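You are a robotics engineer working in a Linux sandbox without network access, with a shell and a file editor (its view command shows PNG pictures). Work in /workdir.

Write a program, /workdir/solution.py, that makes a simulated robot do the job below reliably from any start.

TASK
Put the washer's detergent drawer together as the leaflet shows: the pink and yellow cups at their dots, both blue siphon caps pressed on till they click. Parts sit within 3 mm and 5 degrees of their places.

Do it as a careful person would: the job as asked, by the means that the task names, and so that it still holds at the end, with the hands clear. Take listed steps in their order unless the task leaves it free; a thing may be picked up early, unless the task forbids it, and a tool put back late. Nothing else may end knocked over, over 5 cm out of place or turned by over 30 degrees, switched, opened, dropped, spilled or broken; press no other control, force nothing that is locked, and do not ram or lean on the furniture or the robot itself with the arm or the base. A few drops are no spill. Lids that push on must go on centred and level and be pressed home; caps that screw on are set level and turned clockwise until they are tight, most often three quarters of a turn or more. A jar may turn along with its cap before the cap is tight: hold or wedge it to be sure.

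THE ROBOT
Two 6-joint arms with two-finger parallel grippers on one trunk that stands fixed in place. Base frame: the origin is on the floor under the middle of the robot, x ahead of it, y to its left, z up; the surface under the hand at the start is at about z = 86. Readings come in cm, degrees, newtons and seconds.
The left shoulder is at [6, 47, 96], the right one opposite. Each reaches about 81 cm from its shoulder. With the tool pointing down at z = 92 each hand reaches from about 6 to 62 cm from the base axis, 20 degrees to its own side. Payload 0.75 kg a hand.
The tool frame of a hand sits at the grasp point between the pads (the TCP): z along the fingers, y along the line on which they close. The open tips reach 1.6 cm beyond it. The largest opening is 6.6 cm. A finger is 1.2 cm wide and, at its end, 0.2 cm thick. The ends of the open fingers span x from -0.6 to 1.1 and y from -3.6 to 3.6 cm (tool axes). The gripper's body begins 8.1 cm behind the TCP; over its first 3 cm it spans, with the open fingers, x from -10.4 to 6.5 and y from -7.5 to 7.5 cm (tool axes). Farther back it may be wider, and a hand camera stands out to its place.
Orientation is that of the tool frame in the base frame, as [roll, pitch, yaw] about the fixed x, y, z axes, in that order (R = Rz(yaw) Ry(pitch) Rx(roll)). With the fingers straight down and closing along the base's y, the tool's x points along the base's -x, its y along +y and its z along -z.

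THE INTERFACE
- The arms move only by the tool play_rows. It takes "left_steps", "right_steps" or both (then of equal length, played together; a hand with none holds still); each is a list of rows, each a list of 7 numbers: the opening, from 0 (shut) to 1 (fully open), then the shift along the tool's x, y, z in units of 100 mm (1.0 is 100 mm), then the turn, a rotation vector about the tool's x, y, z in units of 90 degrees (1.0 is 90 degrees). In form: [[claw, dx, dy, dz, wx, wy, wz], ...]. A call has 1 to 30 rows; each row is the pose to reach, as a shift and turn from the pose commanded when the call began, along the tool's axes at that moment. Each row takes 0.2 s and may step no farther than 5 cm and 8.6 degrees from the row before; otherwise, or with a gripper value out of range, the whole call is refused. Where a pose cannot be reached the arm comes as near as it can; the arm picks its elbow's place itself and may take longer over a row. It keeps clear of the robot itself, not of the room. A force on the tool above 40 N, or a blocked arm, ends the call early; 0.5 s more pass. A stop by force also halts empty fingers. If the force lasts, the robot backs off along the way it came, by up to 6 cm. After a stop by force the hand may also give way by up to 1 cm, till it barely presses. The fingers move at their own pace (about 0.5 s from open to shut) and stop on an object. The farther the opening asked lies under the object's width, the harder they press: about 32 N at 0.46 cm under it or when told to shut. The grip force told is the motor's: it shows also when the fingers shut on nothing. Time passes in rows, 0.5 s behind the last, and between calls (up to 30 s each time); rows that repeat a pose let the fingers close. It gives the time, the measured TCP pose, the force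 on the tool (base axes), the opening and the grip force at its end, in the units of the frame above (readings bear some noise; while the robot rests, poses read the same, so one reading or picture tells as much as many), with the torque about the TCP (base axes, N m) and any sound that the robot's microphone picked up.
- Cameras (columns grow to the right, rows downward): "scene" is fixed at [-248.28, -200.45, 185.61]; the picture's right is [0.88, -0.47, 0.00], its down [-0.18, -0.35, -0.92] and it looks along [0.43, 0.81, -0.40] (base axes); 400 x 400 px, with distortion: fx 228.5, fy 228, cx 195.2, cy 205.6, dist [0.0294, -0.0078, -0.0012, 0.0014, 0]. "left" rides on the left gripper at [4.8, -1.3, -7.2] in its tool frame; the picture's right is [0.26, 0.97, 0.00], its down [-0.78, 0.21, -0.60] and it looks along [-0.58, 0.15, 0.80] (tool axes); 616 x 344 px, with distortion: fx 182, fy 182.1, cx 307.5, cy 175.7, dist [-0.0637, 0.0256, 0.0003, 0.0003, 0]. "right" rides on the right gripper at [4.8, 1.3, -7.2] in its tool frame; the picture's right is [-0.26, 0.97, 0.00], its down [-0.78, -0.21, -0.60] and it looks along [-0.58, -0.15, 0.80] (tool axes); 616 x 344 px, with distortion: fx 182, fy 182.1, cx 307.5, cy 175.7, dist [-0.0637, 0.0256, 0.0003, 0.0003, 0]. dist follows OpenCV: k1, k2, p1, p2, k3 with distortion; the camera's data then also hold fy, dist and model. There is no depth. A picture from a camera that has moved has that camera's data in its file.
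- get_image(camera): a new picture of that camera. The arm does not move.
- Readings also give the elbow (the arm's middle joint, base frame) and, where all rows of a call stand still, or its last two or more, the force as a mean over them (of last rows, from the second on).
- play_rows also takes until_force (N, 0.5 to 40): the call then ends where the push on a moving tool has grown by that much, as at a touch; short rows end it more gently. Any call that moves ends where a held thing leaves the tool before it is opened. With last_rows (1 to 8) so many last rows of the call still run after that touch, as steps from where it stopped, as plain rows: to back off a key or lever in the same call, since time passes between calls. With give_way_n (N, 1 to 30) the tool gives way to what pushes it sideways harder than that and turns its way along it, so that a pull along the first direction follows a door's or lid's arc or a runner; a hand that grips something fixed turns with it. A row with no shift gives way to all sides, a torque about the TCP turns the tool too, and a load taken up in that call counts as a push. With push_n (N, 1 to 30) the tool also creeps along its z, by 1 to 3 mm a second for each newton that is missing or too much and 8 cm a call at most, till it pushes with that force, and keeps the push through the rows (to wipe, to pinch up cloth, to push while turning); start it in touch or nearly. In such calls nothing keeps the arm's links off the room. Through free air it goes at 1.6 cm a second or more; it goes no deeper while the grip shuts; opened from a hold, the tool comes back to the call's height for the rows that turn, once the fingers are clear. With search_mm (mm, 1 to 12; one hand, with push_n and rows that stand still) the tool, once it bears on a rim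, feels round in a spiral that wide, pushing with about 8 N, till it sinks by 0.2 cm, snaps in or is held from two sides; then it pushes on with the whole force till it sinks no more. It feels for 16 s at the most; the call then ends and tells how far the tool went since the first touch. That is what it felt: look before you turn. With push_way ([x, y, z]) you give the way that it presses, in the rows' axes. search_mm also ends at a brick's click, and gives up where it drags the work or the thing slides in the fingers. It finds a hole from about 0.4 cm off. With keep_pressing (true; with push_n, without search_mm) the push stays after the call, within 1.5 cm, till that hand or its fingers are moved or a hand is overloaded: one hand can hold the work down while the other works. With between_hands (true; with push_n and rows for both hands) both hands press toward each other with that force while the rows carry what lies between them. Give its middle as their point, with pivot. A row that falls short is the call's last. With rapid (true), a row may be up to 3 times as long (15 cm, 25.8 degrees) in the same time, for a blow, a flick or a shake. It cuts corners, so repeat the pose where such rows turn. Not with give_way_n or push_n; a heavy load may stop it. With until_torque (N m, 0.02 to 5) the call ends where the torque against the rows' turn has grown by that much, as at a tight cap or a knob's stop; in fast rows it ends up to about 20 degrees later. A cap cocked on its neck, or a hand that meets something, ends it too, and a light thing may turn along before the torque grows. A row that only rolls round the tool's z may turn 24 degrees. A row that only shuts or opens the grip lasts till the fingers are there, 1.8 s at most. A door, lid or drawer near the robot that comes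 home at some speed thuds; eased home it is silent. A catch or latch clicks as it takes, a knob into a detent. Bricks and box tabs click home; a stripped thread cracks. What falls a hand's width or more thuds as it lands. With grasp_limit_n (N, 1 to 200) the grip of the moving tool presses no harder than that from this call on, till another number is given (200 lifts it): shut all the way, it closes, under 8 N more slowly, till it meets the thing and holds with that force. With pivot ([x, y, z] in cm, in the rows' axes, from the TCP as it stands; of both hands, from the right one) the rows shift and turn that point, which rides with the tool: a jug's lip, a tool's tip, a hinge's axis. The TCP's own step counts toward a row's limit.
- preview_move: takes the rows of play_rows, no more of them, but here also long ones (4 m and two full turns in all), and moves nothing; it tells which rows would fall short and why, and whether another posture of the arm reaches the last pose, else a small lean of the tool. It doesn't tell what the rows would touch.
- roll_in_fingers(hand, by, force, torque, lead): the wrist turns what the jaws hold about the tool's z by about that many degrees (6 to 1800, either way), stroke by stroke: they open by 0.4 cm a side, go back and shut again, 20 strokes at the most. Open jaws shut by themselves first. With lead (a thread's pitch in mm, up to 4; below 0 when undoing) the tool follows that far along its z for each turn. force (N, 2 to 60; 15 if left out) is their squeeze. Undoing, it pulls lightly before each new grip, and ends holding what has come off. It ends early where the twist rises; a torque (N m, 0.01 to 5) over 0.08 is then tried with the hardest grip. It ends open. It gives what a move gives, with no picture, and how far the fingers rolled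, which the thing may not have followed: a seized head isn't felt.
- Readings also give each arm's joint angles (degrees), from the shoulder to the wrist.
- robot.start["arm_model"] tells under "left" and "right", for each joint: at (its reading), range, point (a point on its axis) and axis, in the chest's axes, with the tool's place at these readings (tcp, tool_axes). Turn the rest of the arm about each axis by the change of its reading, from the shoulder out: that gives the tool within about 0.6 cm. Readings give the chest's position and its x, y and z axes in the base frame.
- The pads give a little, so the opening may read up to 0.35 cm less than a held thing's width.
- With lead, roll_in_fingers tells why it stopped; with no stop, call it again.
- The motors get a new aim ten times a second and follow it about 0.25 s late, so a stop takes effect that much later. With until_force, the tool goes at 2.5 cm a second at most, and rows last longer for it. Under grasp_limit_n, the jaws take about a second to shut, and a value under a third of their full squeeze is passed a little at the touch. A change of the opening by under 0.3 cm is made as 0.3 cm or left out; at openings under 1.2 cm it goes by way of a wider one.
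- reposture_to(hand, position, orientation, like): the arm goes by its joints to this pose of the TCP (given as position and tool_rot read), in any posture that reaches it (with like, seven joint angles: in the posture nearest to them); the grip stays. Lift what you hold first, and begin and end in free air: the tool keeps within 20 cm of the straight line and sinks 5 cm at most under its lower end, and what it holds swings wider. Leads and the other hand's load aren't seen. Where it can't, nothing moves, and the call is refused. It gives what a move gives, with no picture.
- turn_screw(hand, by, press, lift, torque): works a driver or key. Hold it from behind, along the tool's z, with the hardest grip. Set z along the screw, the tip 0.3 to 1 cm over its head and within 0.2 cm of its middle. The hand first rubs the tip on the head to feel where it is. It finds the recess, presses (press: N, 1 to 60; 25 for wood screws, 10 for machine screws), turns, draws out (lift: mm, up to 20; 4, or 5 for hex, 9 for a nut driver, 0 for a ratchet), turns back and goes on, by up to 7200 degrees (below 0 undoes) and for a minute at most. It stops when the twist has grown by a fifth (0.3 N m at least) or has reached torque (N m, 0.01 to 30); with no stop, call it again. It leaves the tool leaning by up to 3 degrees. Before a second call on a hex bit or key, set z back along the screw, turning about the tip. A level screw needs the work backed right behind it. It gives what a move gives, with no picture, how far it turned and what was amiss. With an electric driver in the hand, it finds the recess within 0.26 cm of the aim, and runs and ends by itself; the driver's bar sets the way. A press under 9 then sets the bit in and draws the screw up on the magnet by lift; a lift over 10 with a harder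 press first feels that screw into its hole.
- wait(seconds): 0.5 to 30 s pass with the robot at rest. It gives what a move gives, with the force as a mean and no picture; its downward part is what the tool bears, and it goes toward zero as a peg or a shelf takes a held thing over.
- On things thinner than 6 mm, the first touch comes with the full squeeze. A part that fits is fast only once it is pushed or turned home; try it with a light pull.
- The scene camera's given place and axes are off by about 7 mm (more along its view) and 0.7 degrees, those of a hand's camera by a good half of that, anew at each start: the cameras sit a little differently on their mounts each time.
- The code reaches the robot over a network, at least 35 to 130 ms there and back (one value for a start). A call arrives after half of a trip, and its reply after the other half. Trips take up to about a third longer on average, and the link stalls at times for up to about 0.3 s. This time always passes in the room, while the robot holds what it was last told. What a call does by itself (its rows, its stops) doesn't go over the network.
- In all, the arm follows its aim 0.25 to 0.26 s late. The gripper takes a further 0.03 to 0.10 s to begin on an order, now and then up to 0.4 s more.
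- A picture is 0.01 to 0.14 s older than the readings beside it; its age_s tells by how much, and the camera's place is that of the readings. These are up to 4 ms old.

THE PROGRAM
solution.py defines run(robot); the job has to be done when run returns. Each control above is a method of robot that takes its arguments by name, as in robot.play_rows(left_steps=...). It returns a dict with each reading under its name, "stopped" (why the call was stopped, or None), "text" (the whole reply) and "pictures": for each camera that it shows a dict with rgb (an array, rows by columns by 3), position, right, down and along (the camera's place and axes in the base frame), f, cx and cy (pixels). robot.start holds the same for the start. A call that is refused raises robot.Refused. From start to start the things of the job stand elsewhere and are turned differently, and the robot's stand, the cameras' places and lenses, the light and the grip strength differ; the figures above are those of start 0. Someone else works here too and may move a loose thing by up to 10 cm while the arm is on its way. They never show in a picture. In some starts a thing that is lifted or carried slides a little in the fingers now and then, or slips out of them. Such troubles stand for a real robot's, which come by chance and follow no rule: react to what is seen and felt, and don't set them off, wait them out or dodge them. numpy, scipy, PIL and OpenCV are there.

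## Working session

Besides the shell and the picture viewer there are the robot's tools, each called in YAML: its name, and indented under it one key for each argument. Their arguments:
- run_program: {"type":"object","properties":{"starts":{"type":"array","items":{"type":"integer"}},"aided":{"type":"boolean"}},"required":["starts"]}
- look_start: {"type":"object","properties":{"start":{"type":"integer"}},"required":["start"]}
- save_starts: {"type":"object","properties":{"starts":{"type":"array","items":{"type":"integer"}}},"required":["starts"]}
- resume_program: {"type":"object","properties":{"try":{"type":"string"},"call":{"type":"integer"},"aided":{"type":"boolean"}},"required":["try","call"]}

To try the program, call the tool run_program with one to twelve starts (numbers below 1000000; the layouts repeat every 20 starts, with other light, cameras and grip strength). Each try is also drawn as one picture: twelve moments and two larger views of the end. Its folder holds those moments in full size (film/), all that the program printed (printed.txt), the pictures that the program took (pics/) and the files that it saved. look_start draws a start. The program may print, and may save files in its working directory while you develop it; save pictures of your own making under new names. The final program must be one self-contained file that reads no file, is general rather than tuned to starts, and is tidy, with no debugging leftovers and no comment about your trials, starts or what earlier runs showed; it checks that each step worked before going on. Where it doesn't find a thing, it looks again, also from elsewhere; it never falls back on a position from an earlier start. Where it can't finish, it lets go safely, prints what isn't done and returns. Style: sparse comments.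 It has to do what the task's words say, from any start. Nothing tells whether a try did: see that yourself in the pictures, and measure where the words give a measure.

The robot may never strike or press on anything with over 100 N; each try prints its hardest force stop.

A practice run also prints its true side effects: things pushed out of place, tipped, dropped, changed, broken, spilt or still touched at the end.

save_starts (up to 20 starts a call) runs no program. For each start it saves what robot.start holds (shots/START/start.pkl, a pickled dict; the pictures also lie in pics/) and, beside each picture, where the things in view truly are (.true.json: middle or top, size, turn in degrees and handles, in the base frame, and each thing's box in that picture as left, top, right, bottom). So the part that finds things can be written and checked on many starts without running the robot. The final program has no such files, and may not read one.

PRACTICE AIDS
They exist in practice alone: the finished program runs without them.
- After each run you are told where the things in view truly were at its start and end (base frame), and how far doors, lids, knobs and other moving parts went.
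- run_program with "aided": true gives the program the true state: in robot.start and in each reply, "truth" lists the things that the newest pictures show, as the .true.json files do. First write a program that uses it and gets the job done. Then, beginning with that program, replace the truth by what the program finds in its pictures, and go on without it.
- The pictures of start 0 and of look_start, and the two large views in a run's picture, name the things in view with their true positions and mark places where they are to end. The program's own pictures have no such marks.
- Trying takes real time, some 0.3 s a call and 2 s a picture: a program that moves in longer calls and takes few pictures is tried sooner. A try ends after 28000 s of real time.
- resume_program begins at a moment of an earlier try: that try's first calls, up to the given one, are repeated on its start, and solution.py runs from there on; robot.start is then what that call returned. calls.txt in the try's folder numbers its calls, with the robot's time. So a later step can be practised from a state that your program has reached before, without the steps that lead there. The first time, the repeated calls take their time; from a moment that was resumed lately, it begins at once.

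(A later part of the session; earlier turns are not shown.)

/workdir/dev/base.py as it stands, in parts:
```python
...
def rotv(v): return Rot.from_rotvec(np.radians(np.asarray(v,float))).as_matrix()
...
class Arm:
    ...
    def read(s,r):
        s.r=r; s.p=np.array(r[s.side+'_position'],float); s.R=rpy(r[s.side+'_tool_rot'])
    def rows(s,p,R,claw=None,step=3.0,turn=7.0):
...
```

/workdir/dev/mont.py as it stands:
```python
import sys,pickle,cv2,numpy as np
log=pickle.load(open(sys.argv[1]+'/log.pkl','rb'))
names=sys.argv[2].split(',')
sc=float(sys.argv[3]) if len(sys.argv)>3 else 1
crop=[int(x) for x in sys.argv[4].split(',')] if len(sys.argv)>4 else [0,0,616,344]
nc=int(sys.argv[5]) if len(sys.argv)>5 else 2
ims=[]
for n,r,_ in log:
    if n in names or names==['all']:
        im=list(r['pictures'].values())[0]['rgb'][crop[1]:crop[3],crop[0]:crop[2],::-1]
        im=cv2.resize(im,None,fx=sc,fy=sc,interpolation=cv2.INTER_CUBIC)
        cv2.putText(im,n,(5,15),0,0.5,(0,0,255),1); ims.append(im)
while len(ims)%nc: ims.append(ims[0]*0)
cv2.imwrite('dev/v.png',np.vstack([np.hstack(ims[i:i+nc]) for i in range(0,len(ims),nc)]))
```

run_program:
  starts: [0]
  aided: true

```text
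start 0: the program ran to its end; ended at 59 s after 49 calls; force stops 0; side effects: none; picture: runs/005_start0/film.png
truly, at the start (base frame, cm): detergent drawer shell middle [48.5, 22.6, 88.6], turned 88.0 degrees; softener cup middle [34.9, 24.5, 87.7], turned 176.0 degrees; bleach cup middle [33.2, 16.6, 87.7], turned -88.0 degrees; liquid gate middle [36.2, -11.6, 89.4], turned -114.0 degrees; strainer plate middle [34.4, -15.8, 89.4], turned -114.0 degrees; cup cover middle [52.3, -8.6, 87.2], turned -95.0 degrees; front panel middle [44.2, -10.3, 89.5], turned 2.0 degrees; siphon cap middle [32.1, 9.7, 86.9], turned -28.0 degrees; siphon cap middle [36.7, -0.5, 86.9], turned -27.0 degrees; drying block middle [35.3, -13.7, 86.8], turned -114.0 degrees; bath thermometer middle [60.0, 30.6, 86.8], turned -90.0 degrees; battery tester middle [62.0, -1.0, 87.9], turned -90.0 degrees; denture middle [63.8, 12.2, 86.7], turned -75.0 degrees; detergent drawer leaflet middle [43.4, -43.7, 99.3], turned -90.0 degrees; top middle right bench drawer middle [49.0, 8.4, 71.1], slid to 0.0 (shut 0.0, open 36.8); brush head middle [73.8, 20.0, 107.5], turned to -0.0 degrees (shut 0.0, open 360.0)
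truly, at the end (base frame, cm): detergent drawer shell middle [48.5, 22.6, 88.6], turned 88.0 degrees; softener cup middle [34.9, 24.5, 87.7], turned 176.0 degrees; bleach cup middle [33.2, 16.6, 87.7], turned -88.0 degrees; liquid gate middle [36.2, -11.6, 89.4], turned -114.0 degrees; strainer plate middle [34.4, -15.8, 89.4], turned -114.0 degrees; cup cover middle [52.3, -8.6, 87.2], turned -95.0 degrees; front panel middle [44.2, -10.3, 89.5], turned 2.0 degrees; siphon cap middle [32.1, 9.7, 86.9], turned -28.0 degrees; siphon cap middle [36.7, -0.5, 86.9], turned -27.0 degrees; drying block middle [35.3, -13.7, 86.8], turned -114.0 degrees; water jug middle [63.6, 45.2, 94.0], turned -150.0 degrees; battery tester middle [62.0, -1.0, 87.9], turned -90.0 degrees
truly, parts that move: top middle right bench drawer slides from 0 (shut) to 368 (open) mm: 0 at the start, 0 to 0 on the way, 0 at the end; brush head turns from 0 (shut) to 360 (open) degrees: -0 at the start, -0 to -0 on the way, -0 at the end; toothbrush button slides from 0 (shut) to 4 (open) mm: -0 at the start, -0 to -0 on the way, -0 at the end; thermometer button slides from 0 (shut) to 4 (open) mm: -0 at the start, -0 to -0 on the way, -0 at the end; top middle left bench drawer slides from 0 (shut) to 368 (open) mm: 0 at the start, 0 to 0 on the way, 0 at the end; top right bench drawer slides from 0 (shut) to 368 (open) mm: 0 at the start, 0 to 0 on the way, 0 at the end
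sh-7 [49.12 15.51 98.13] [-179.9, -11.1, 179.8] [33.8, 56.6, 0.0, 13.6, 7.1, 118.9, 36.5] None
sh0 [49.21 22.42 97.18] [179.8, -12.2, -179.8] [27.4, 38.9, 0.0, 49.0, 5.6, 103.0, 28.3] None
sh7 [49.22 29.41 97.25] [-179.9, -12.1, -179.9] [20.3, 31.2, 0.0, 62.3, 4.3, 97.9, 20.5] None
shhi [ 48.84  22.07 105.22] [-179.7, -11.1, 179.8] [28.0, 43.9, 0.0, 23.9, 6.4, 121.8, 30.6] None
shend1 [46.69 32.73 97.49] [179.9, 0.1, 120.2] [19.3, 15.3, 0.0, 86.0, 0.0, 78.6, -40.5] None
shend2 [46.43 34.48 96.54] [179.7, 15.2, 90.0] [10.2, 12.1, 0.0, 93.9, 15.7, 71.6, -84.5] None
shend3 [45.79 24.69 98.96] [179.5, -9.4, 89.9] [32.9, 23.1, 0.0, 71.8, -8.2, 89.8, -56.9] None
shend4 [46.1  16.73 99.12] [179.3, -10.0, 90.1] [40.2, 35.5, 0.0, 51.0, -8.2, 99.4, -50.7] None
shside [45.08 22.3  97.44] [179.8, 15.0, 179.2] [36.1, 13.5, 0.0, 90.1, -9.7, 64.5, 38.5] None
shback [46.73 28.54 97.97] [-179.2, 0.0, -110.7] [24.4, 17.8, 0.0, 81.4, 0.0, 80.0, 93.7] None
shback2 [46.89 18.84 97.97] [-179.3, 0.2, -110.2] [34.7, 28.3, 0.0, 64.8, -0.3, 86.3, 104.5] None
pink [35.69 24.57 94.52] [179.8, -11.4, -179.5] [33.7, 12.2, 0.0, 97.2, 6.3, 80.2, 32.5] None
yellow [31.21 16.93 93.5 ] [179.7, 20.6, -179.9] [59.0, 4.6, 0.0, 111.6, -21.8, 55.2, 70.3] None
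cap [31.65  9.35 91.81] [179.2, 1.0, 150.0] [56.2, 22.5, 0.0, 86.2, -1.2, 70.8, 26.6] None
blk [ 37.63 -13.46  98.11] [179.7, -12.1, -179.8] [43.1, 27.4, 0.0, 66.9, 8.4, 94.4, 42.9] None
blk2 [ 35.04 -14.25  96.66] [179.6, 14.6, -120.8] [46.8, 8.3, 0.0, 98.8, 4.1, 58.8, -14.2] None
blk3 [ 34.8  -13.08  97.12] [-180.0, 14.6, 120.8] [55.6, 22.1, 0.0, 77.7, -13.3, 86.5, 116.3] None
pan1 [42.38 -9.92 98.02] [179.9, 14.5, 179.9] [49.7, 26.5, 0.0, 69.0, -11.3, 75.3, 51.8] None
pan2 [ 46.84 -10.06  97.82] [-179.9, -5.5, 179.8] [40.8, 56.4, 0.0, 13.9, 3.9, 113.9, 42.5] None
pan3 [ 46.87 -10.03  97.97] [179.9, -5.3, 179.8] [40.8, 56.4, 0.0, 13.6, 4.0, 113.9, 42.5] None
cov1 [48.   -9.25 97.38] [-180.0, -0.9, 179.8] [41.7, 58.5, 0.0, 10.5, 0.7, 111.7, 42.2] None
cov2 [46.04 -7.81 98.4 ] [-171.6, -5.6, -103.1] [48.0, 62.0, 0.0, 1.7, -11.3, 116.6, -34.4] None
cov3 [41.58 -6.69 97.33] [174.9, -12.9, -55.9] [52.5, 63.2, 0.0, 2.1, -12.7, 123.0, -77.2] None
```

```bash
cd /workdir; python3 dev/mont.py runs/005_start0 sh-7,sh0,sh7,shhi 1.5 60,0,616,300
```

```text
(no output)
```

View /workdir/dev/v.png

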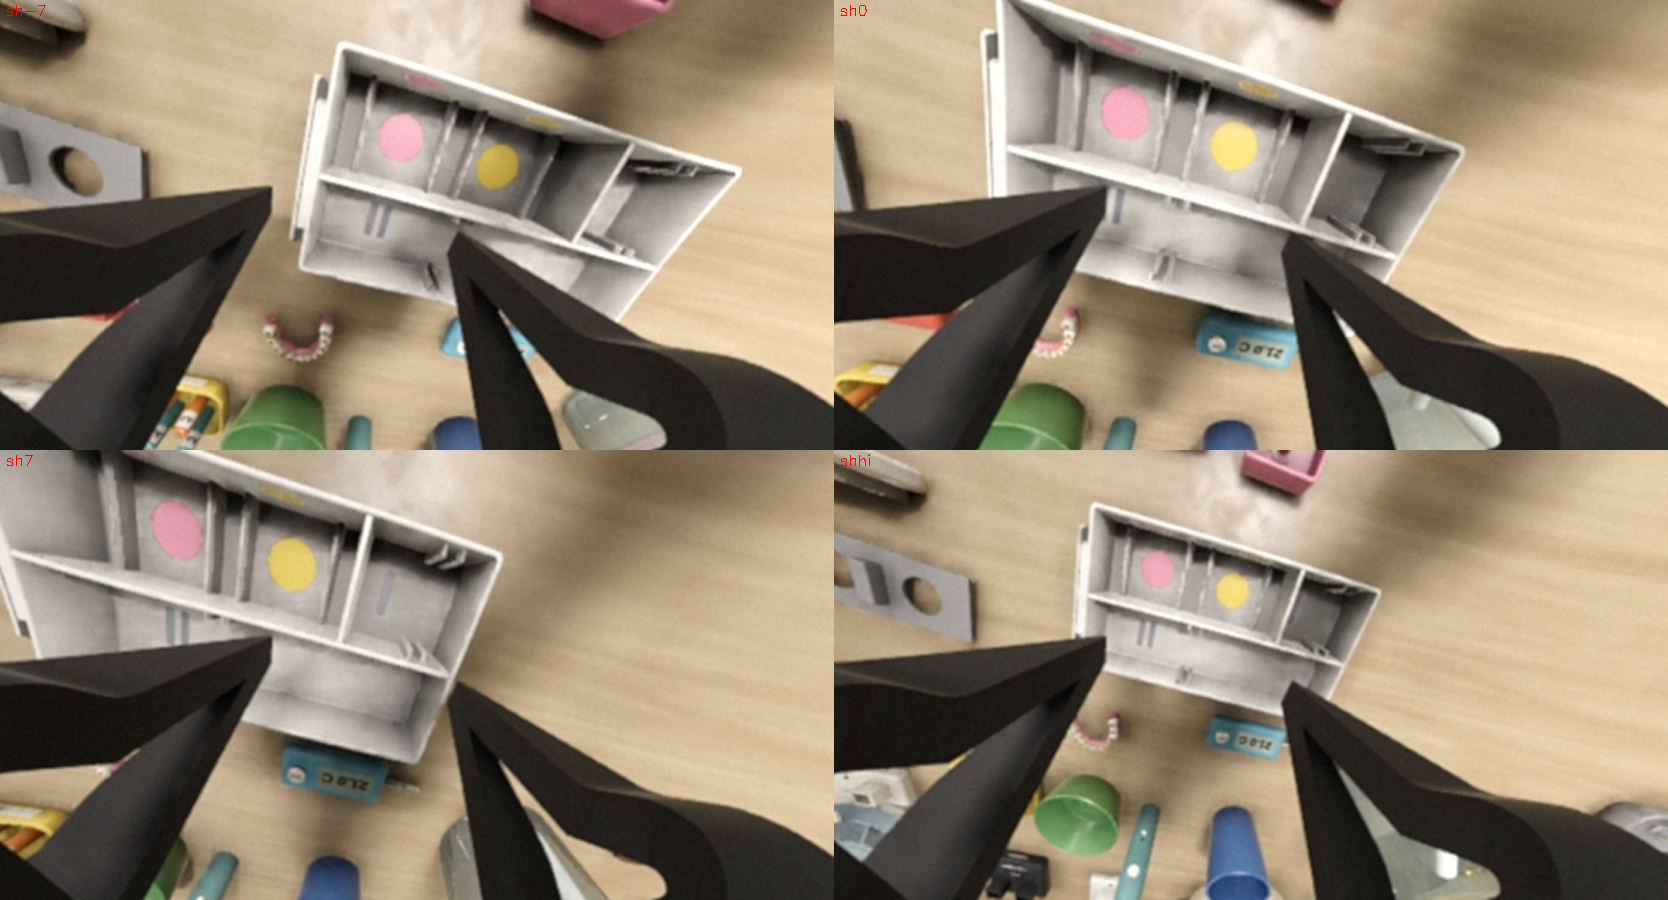

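```bash
cd /workdir; python3 dev/mont.py runs/005_start0 shend1,shend2,shend3,shend4,shback,shback2 1.5 60,0,560,280; cp dev/v.png dev/v2.png;  python3 dev/mont.py runs/005_start0 pink,yellow,cap,blk,blk2,blk3 2 150,0,450,220 3; cp dev/v.png dev/v3.png; python3 dev/mont.py runs/005_start0 pan1,pan2,cov1,cov2,cov3,shside 1.6 130,0,480,260 3
```

```text
(no output)
```

View /workdir/dev/v2.png

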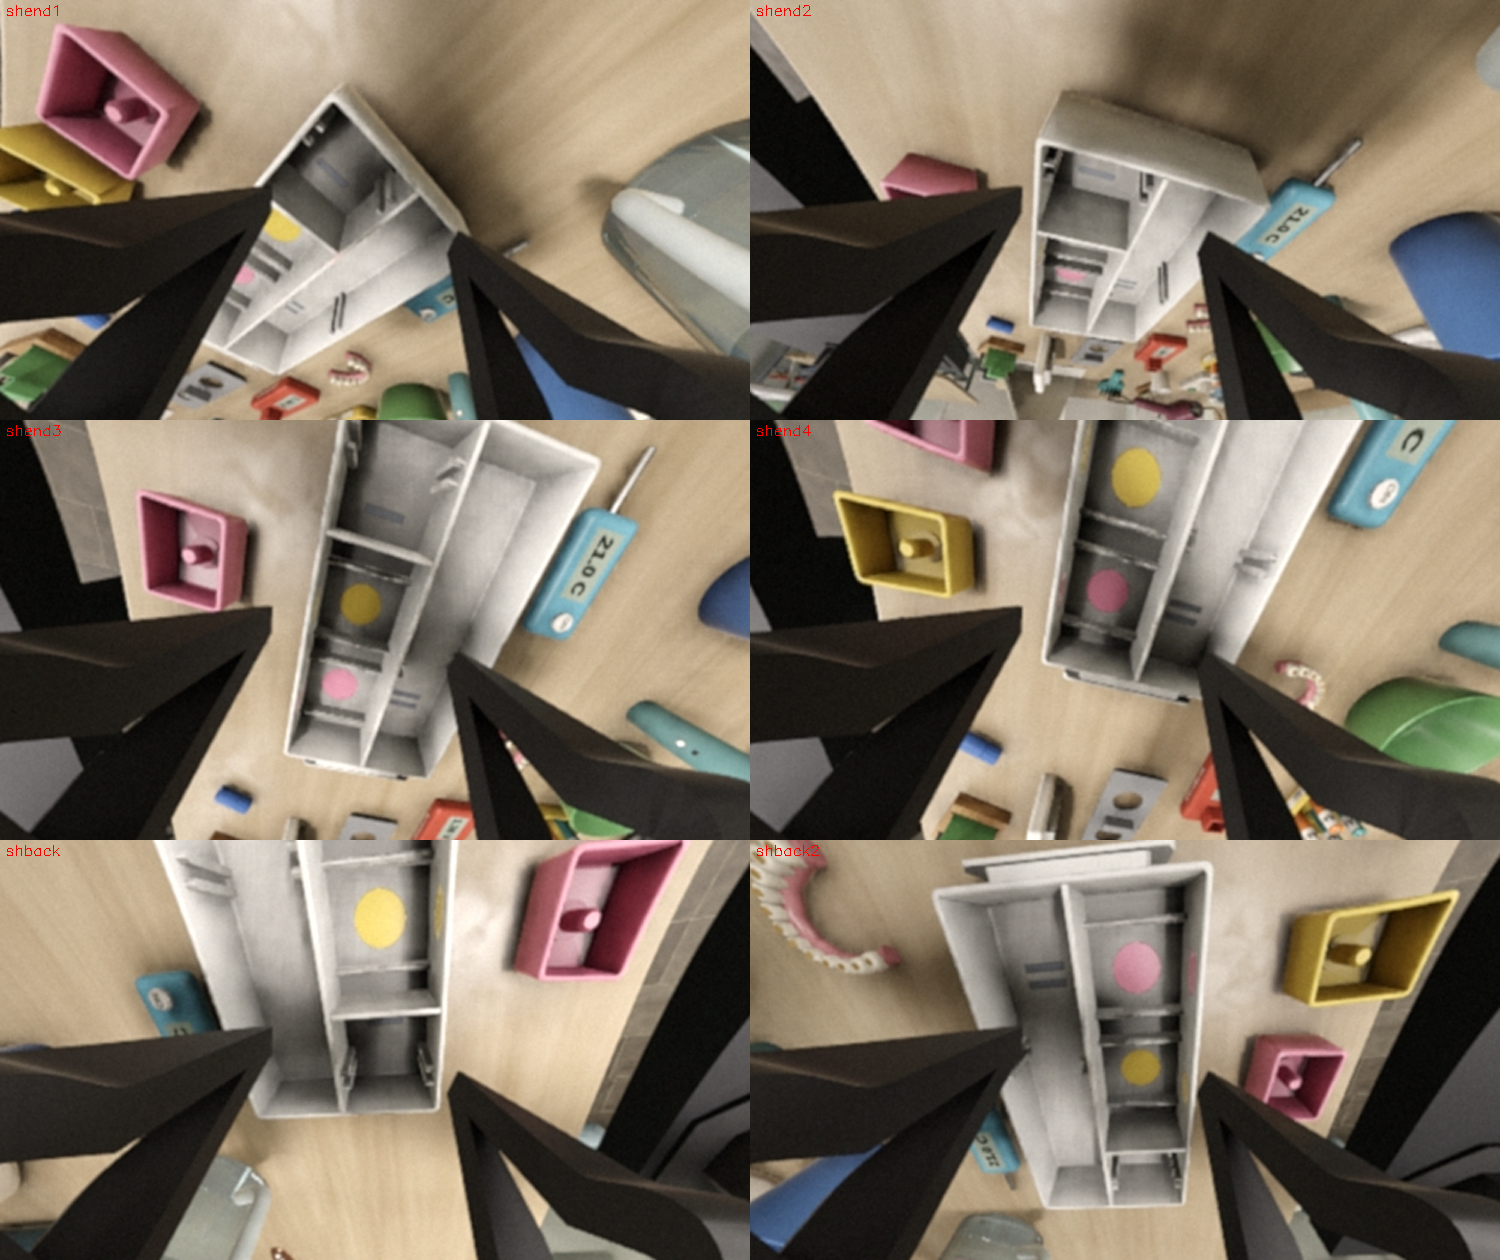

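View /workdir/dev/v3.png

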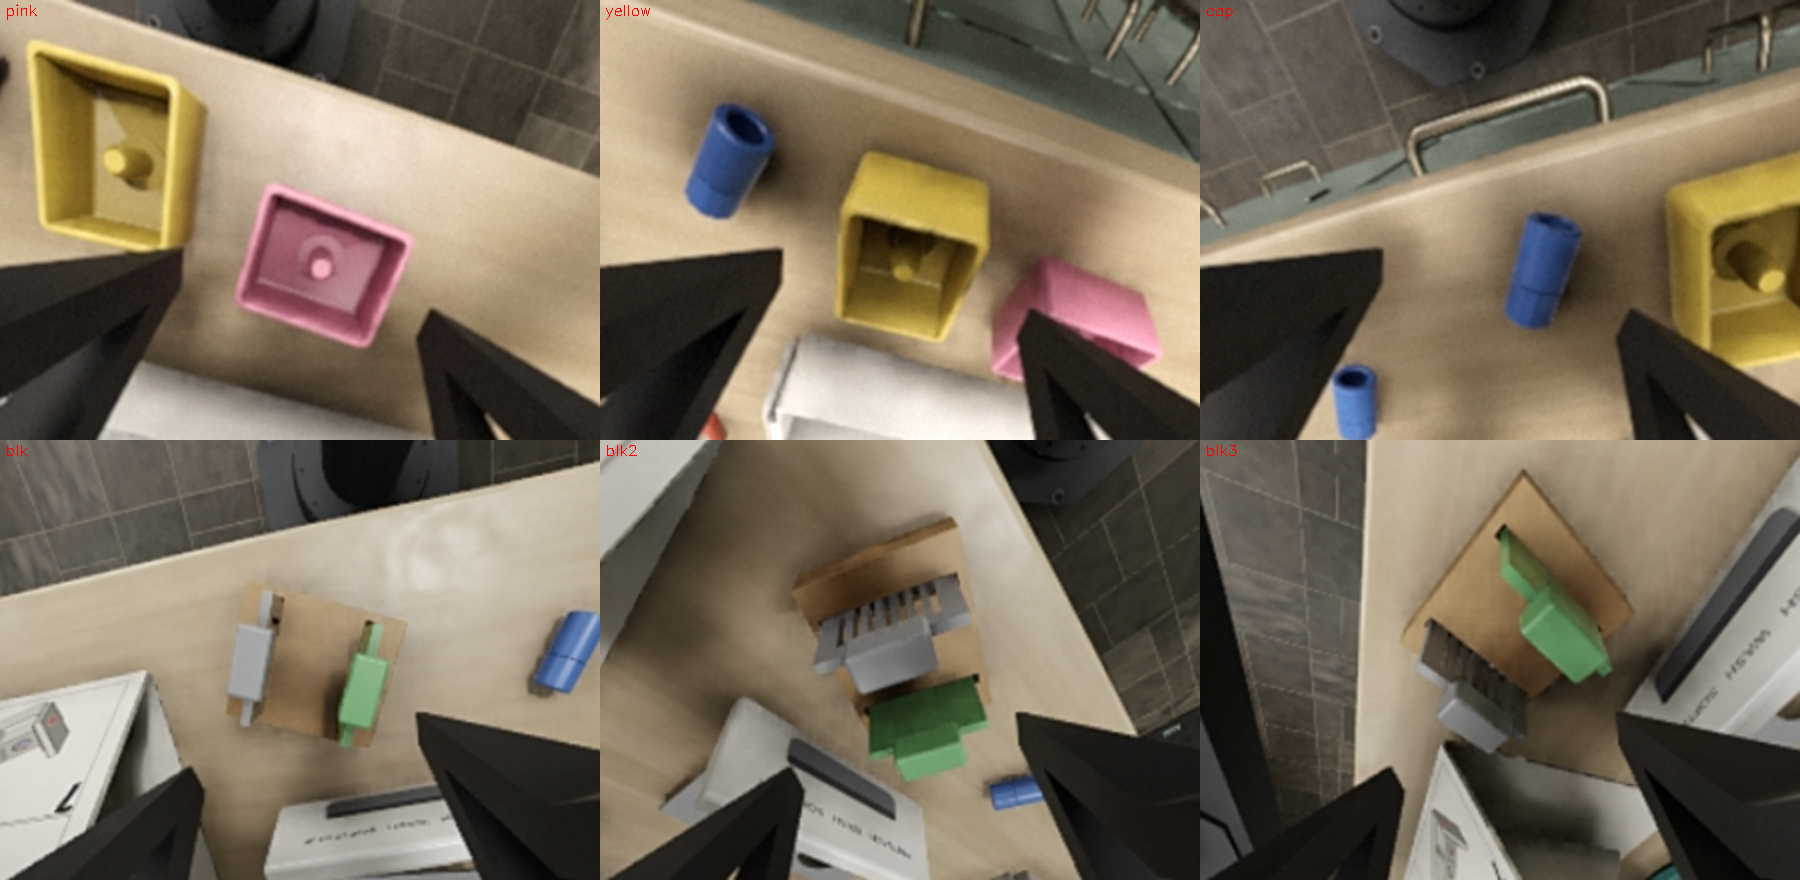

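View /workdir/dev/v.png

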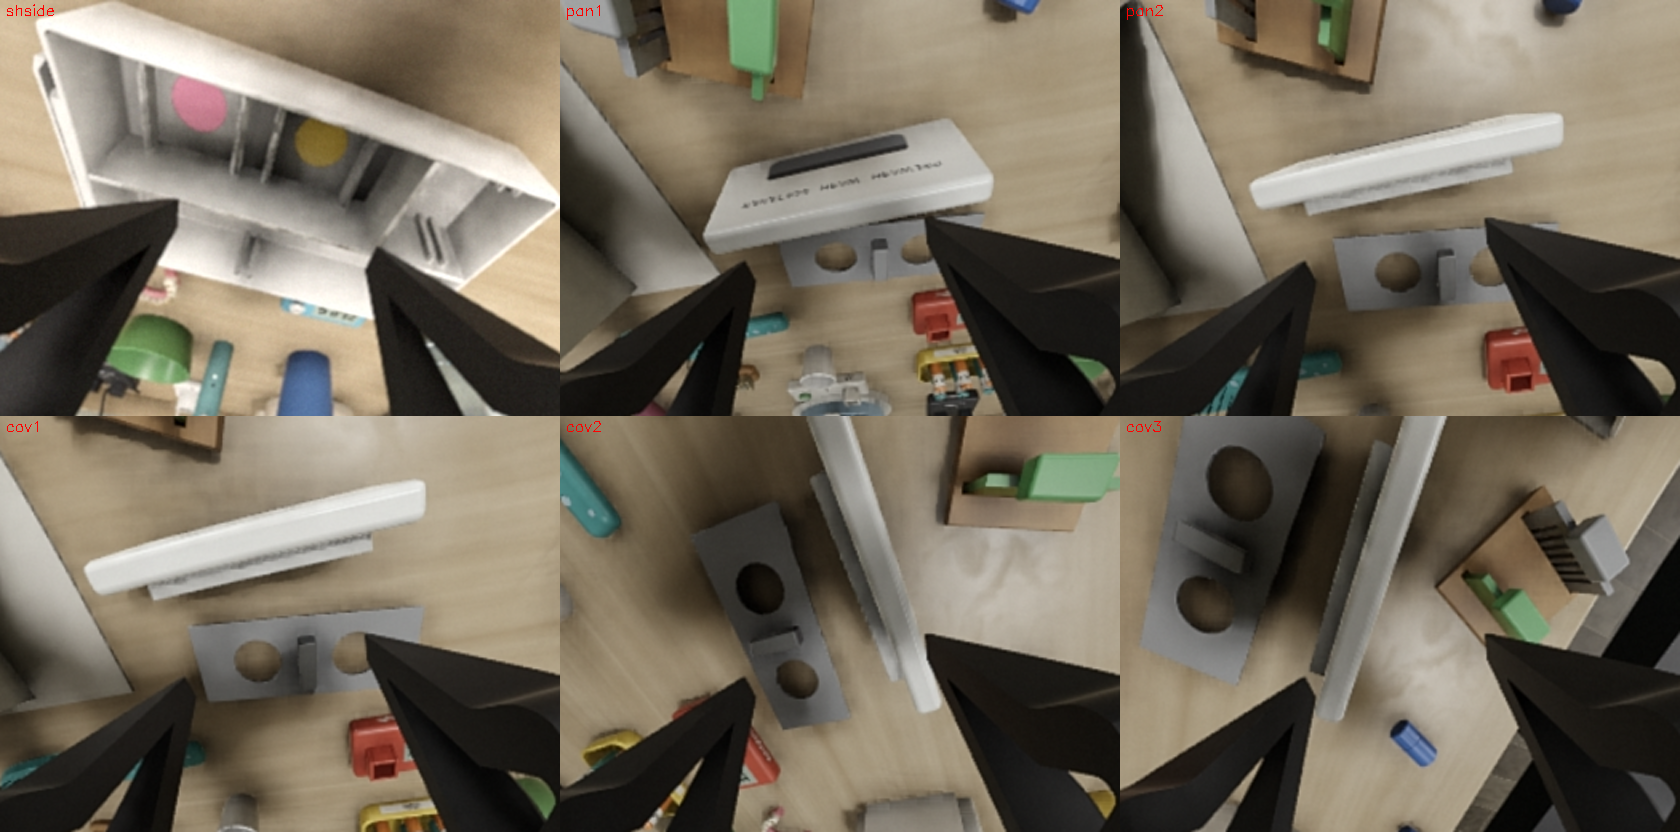

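```bash
cd /workdir
python3 -c "
import cv2, numpy as np
rows=[]
for s in range(8,20,2):
    rows.append(np.hstack([cv2.resize(cv2.imread(f'shots/{k}/pics/000_{c}.png')[:260,100:520],None,fx=.9,fy=.9,interpolation=cv2.INTER_AREA) for k in (s,s+1) for c in ['right','left']]))
cv2.imwrite('dev/v.png',np.vstack(rows))
"
```

```text
(no output)
```

View /workdir/dev/v.png

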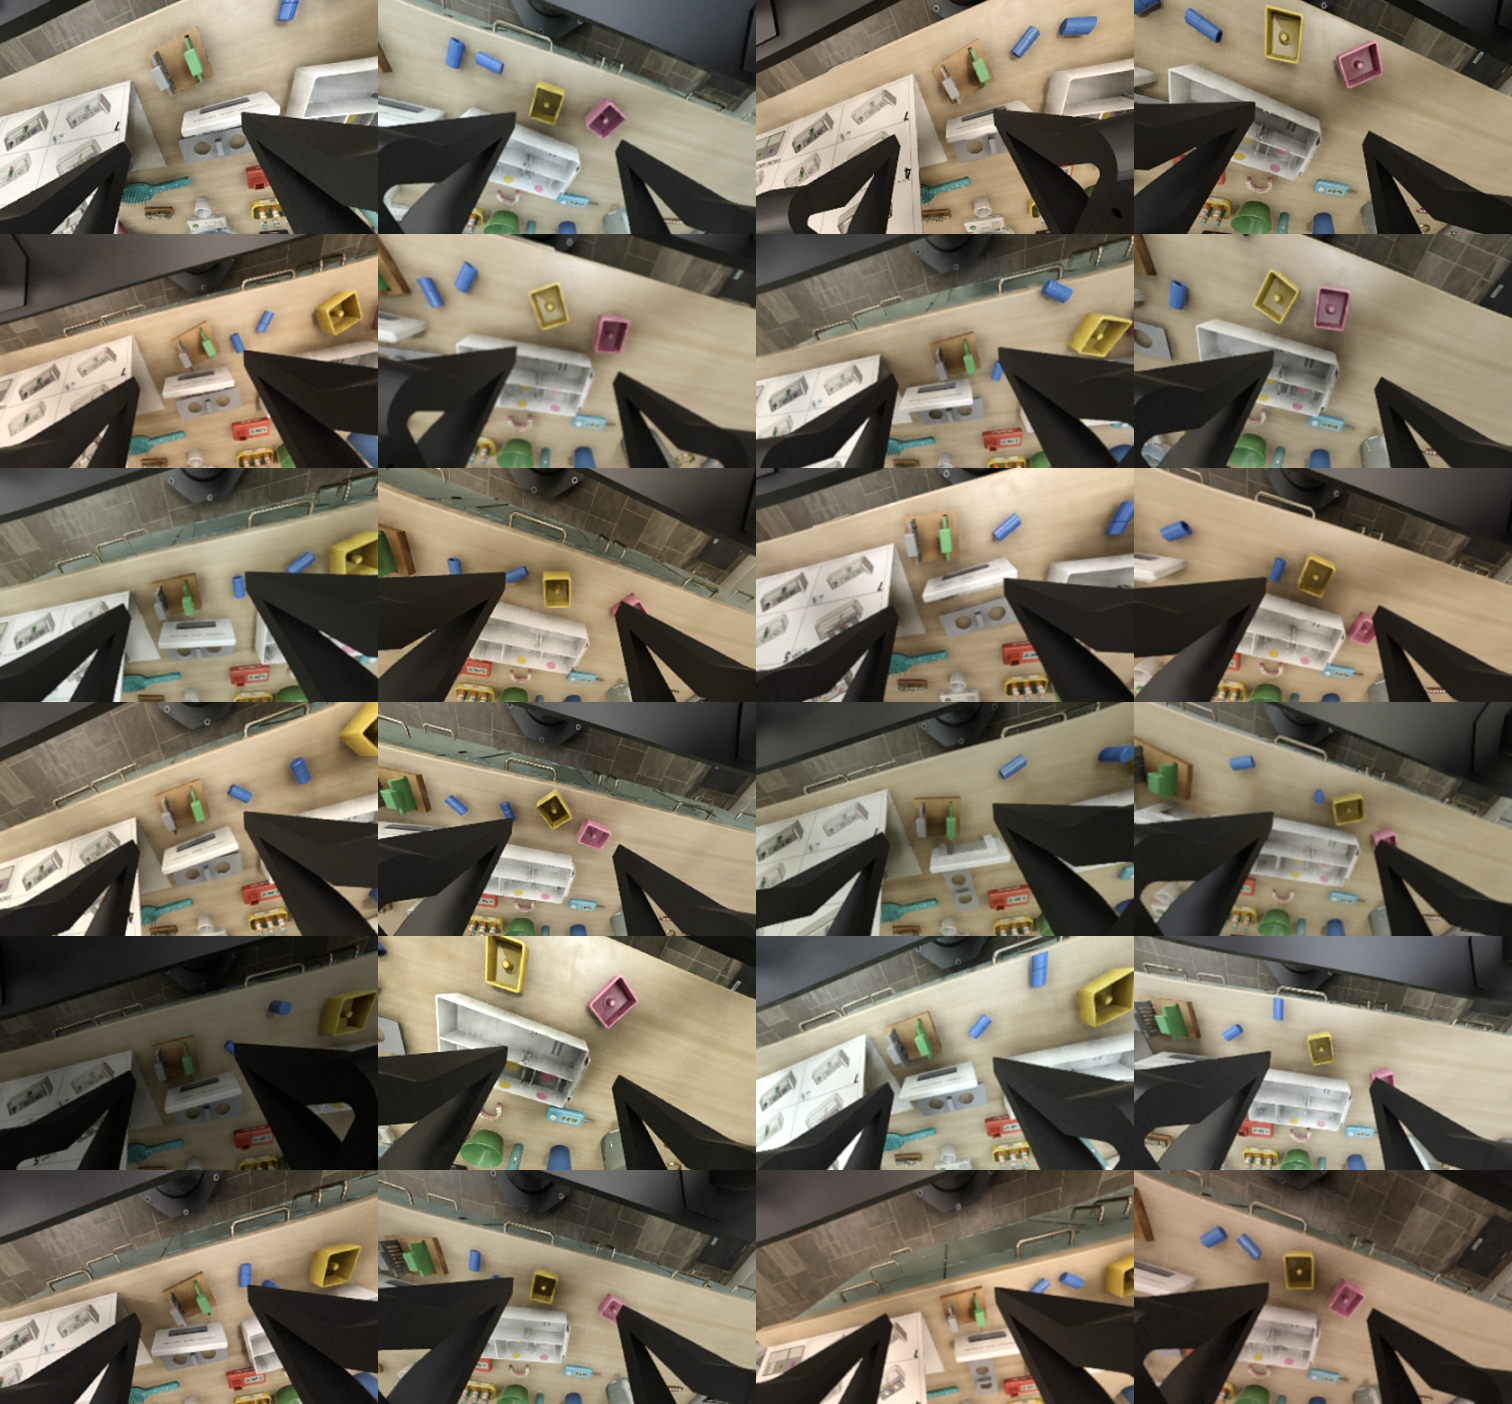

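```bash
cd /workdir; cat > dev/geo.py <<'EOF'
import numpy as np, cv2, pickle
from scipy.spatial.transform import Rotation as Rot
from base import *
def pose(R=np.eye(3),t=(0,0,0)):
    T=np.eye(4); T[:3,:3]=R; T[:3,3]=t; return T
def inv(T): return pose(T[:3,:3].T,-T[:3,:3].T@T[:3,3])
def tf(T,P): return np.asarray(P,float)@T[:3,:3].T+T[:3,3]
def step6(d): return pose(Rot.from_rotvec(d[3:]).as_matrix(),d[:3])
class Pic:
    def __init__(s,p):
        s.rgb=p['rgb']; s.f=np.array([p['f'],p['fy']]); s.c=np.array([p['cx'],p['cy']]); s.d=np.array(p['dist'])
        R=np.array([p['right'],p['down'],p['along']]).T; u,_,v=np.linalg.svd(R); s.T=pose(u@v,p['position'])
        s.K=np.array([[s.f[0],0,s.c[0]],[0,s.f[1],s.c[1]],[0,0,1]])
    def proj(s,P):
        P=np.asarray(P,float); x=P[...,0]/np.maximum(P[...,2],1e-3); y=P[...,1]/np.maximum(P[...,2],1e-3); r=x*x+y*y; k1,k2,p1,p2,_=s.d
        g=1+k1*r+k2*r*r
        return np.stack([x*g+2*p1*x*y+p2*(r+2*x*x),y*g+p1*(r+2*y*y)+2*p2*x*y],-1)*s.f+s.c
    def rays(s,uv):
        q=cv2.undistortPointsIter(np.asarray(uv,float).reshape(-1,1,2),s.K,s.d,None,None,(3,30,1e-8))[:,0]
        return np.c_[q,np.ones(len(q))]
def loadlog(run):
    return {n:(Pic(list(r['pictures'].values())[0]),r,m) for n,r,m in pickle.load(open(run+'/log.pkl','rb'))}
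def ortho(pic,Tco,origin,ex,ey,rx,ry,ppc=50,grid=True):
    xs=np.arange(rx[0],rx[1],1/ppc); ys=np.arange(ry[1],ry[0],-1/ppc)
    P=np.array(origin)+xs[None,:,None]*np.array(ex)+ys[:,None,None]*np.array(ey)
    uv=pic.proj(tf(Tco,P.reshape(-1,3))).reshape(len(ys),len(xs),2).astype(np.float32)
    im=cv2.remap(pic.rgb[...,::-1].copy(),uv[...,0],uv[...,1],cv2.INTER_CUBIC)
    if grid:
        for x in range(int(np.ceil(rx[0])),int(rx[1])+1):
            u=int(round((x-rx[0])*ppc)); cv2.putText(im,str(x),(u-5,10),0,0.35,(0,0,255),1)
            for y in range(int(np.ceil(ry[0])),int(ry[1])+1):
                v=int(round((ry[1]-y)*ppc)); cv2.drawMarker(im,(u,v),(0,0,255),0,4,1)
        for y in range(int(np.ceil(ry[0])),int(ry[1])+1): cv2.putText(im,str(y),(0,int((ry[1]-y)*ppc)+4),0,0.35,(0,0,255),1)
    return im
def box_edges(boxes,gap=0.25):
    B=np.array(boxes,float); out=[]
    def inside(P): return ((P[:,None]>B[None,:,0::2])&(P[:,None]<B[None,:,1::2])).all(2).any(1)
    for bi,b in enumerate(B):
        for a in range(3):
            i,j=(a+1)%3,(a+2)%3; L=b[2*a+1]-b[2*a]
            if L<0.5: continue
            n=max(1,int(L/gap)); t=b[2*a]+0.12+(L-0.24)*(np.arange(n)+.5)/n
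            for si in (0,1):
                for sj in (0,1):
                    P=np.zeros((n,3)); P[:,a]=t; P[:,i]=b[2*i+si]; P[:,j]=b[2*j+sj]
                    n1=np.eye(3)[i]*(2*si-1); n2=np.eye(3)[j]*(2*sj-1); e=0.01
                    ok=~(inside(P+e*(n1-n2))|inside(P+e*(n2-n1))|inside(P+e*(n1+n2)))
                    for p in P[ok]: out.append(np.r_[p,np.eye(3)[a],n1,n2,bi])
    return np.array(out)
def blocked(P,c,boxes,shrink=0.02):
    B=np.array(boxes,float); d=c-P; d[np.abs(d)<1e-9]=1e-9
    t0=(B[None,:,0::2]+shrink-P[:,None])/d[:,None]; t1=(B[None,:,1::2]-shrink-P[:,None])/d[:,None]
    lo=np.minimum(t0,t1).max(2); hi=np.maximum(t0,t1).min(2)
    return ((hi>np.maximum(lo,0))&(lo<1)).any(1)
def draw(pic,T,boxes,sc=3,im=None,col=(0,0,255),extra=None):
    if im is None: im=cv2.resize(pic.rgb[...,::-1],None,fx=sc,fy=sc,interpolation=cv2.INTER_CUBIC)
    E=box_edges(boxes); P=E[:,:3]
    if extra is not None: P=np.vstack([P,extra])
    P=P[~blocked(P,inv(T)[:3,3],boxes)]
    for u in (pic.proj(tf(T,P))+.5)*sc-.5:
        if abs(u).max()<1e4: cv2.circle(im,(int(round(u[0])),int(round(u[1]))),0,col,-1)
    return im
EOF
cat > dev/t1.py <<'EOF'
from geo import *
log=loadlog('runs/005_start0')
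W=pose(rotv([0,0,88]),[48.5,22.6,86])
boxes=[[-10.55,11.45,-6,-5.8,0,5.2],[-10.55,11.45,5.8,6,0,5.2],[-10.55,-10.35,-6,6,0,5.2],[11.25,11.45,-6,6,0,5.2],[-10.55,11.45,-.1,.1,0,5.2]]
ims=[]
for n in ['sh0','shhi','shback2','shend3']:
    p=log[n][0]; im=draw(p,inv(p.T)@W,boxes,sc=2)
    ims.append(im[:500,200:1100])
cv2.imwrite('dev/v.png',np.vstack([np.hstack(ims[:2]),np.hstack(ims[2:])]))
print(log['sh0'][1]['truth'])
EOF
python3 dev/t1.py | cut -c1-600
```

```text
[{'name': 'detergent drawer shell', 'centre': [48.5, 22.6, 88.6], 'size': [22.9, 12.0, 5.2], 'yaw': 88.0, 'tilt': 0, 'foot_top_z': [86.0, 91.2]}, {'name': 'softener cup', 'centre': [34.9, 24.5, 87.7], 'size': [4.6, 5.6, 3.4], 'yaw': 176.0, 'tilt': 0, 'foot_top_z': [86.0, 89.4]}, {'name': 'bleach cup', 'centre': [33.2, 16.6, 87.7], 'size': [4.6, 5.6, 3.4], 'yaw': -88.0, 'tilt': 0, 'foot_top_z': [86.0, 89.4]}, {'name': 'liquid gate', 'centre': [36.2, -11.6, 89.4], 'size': [1.4, 5.3, 5.9], 'yaw': -114.0, 'tilt': 0, 'foot_top_z': [86.5, 92.4]}, {'name': 'strainer plate', 'centre': [34.4, -15.8, 89
```

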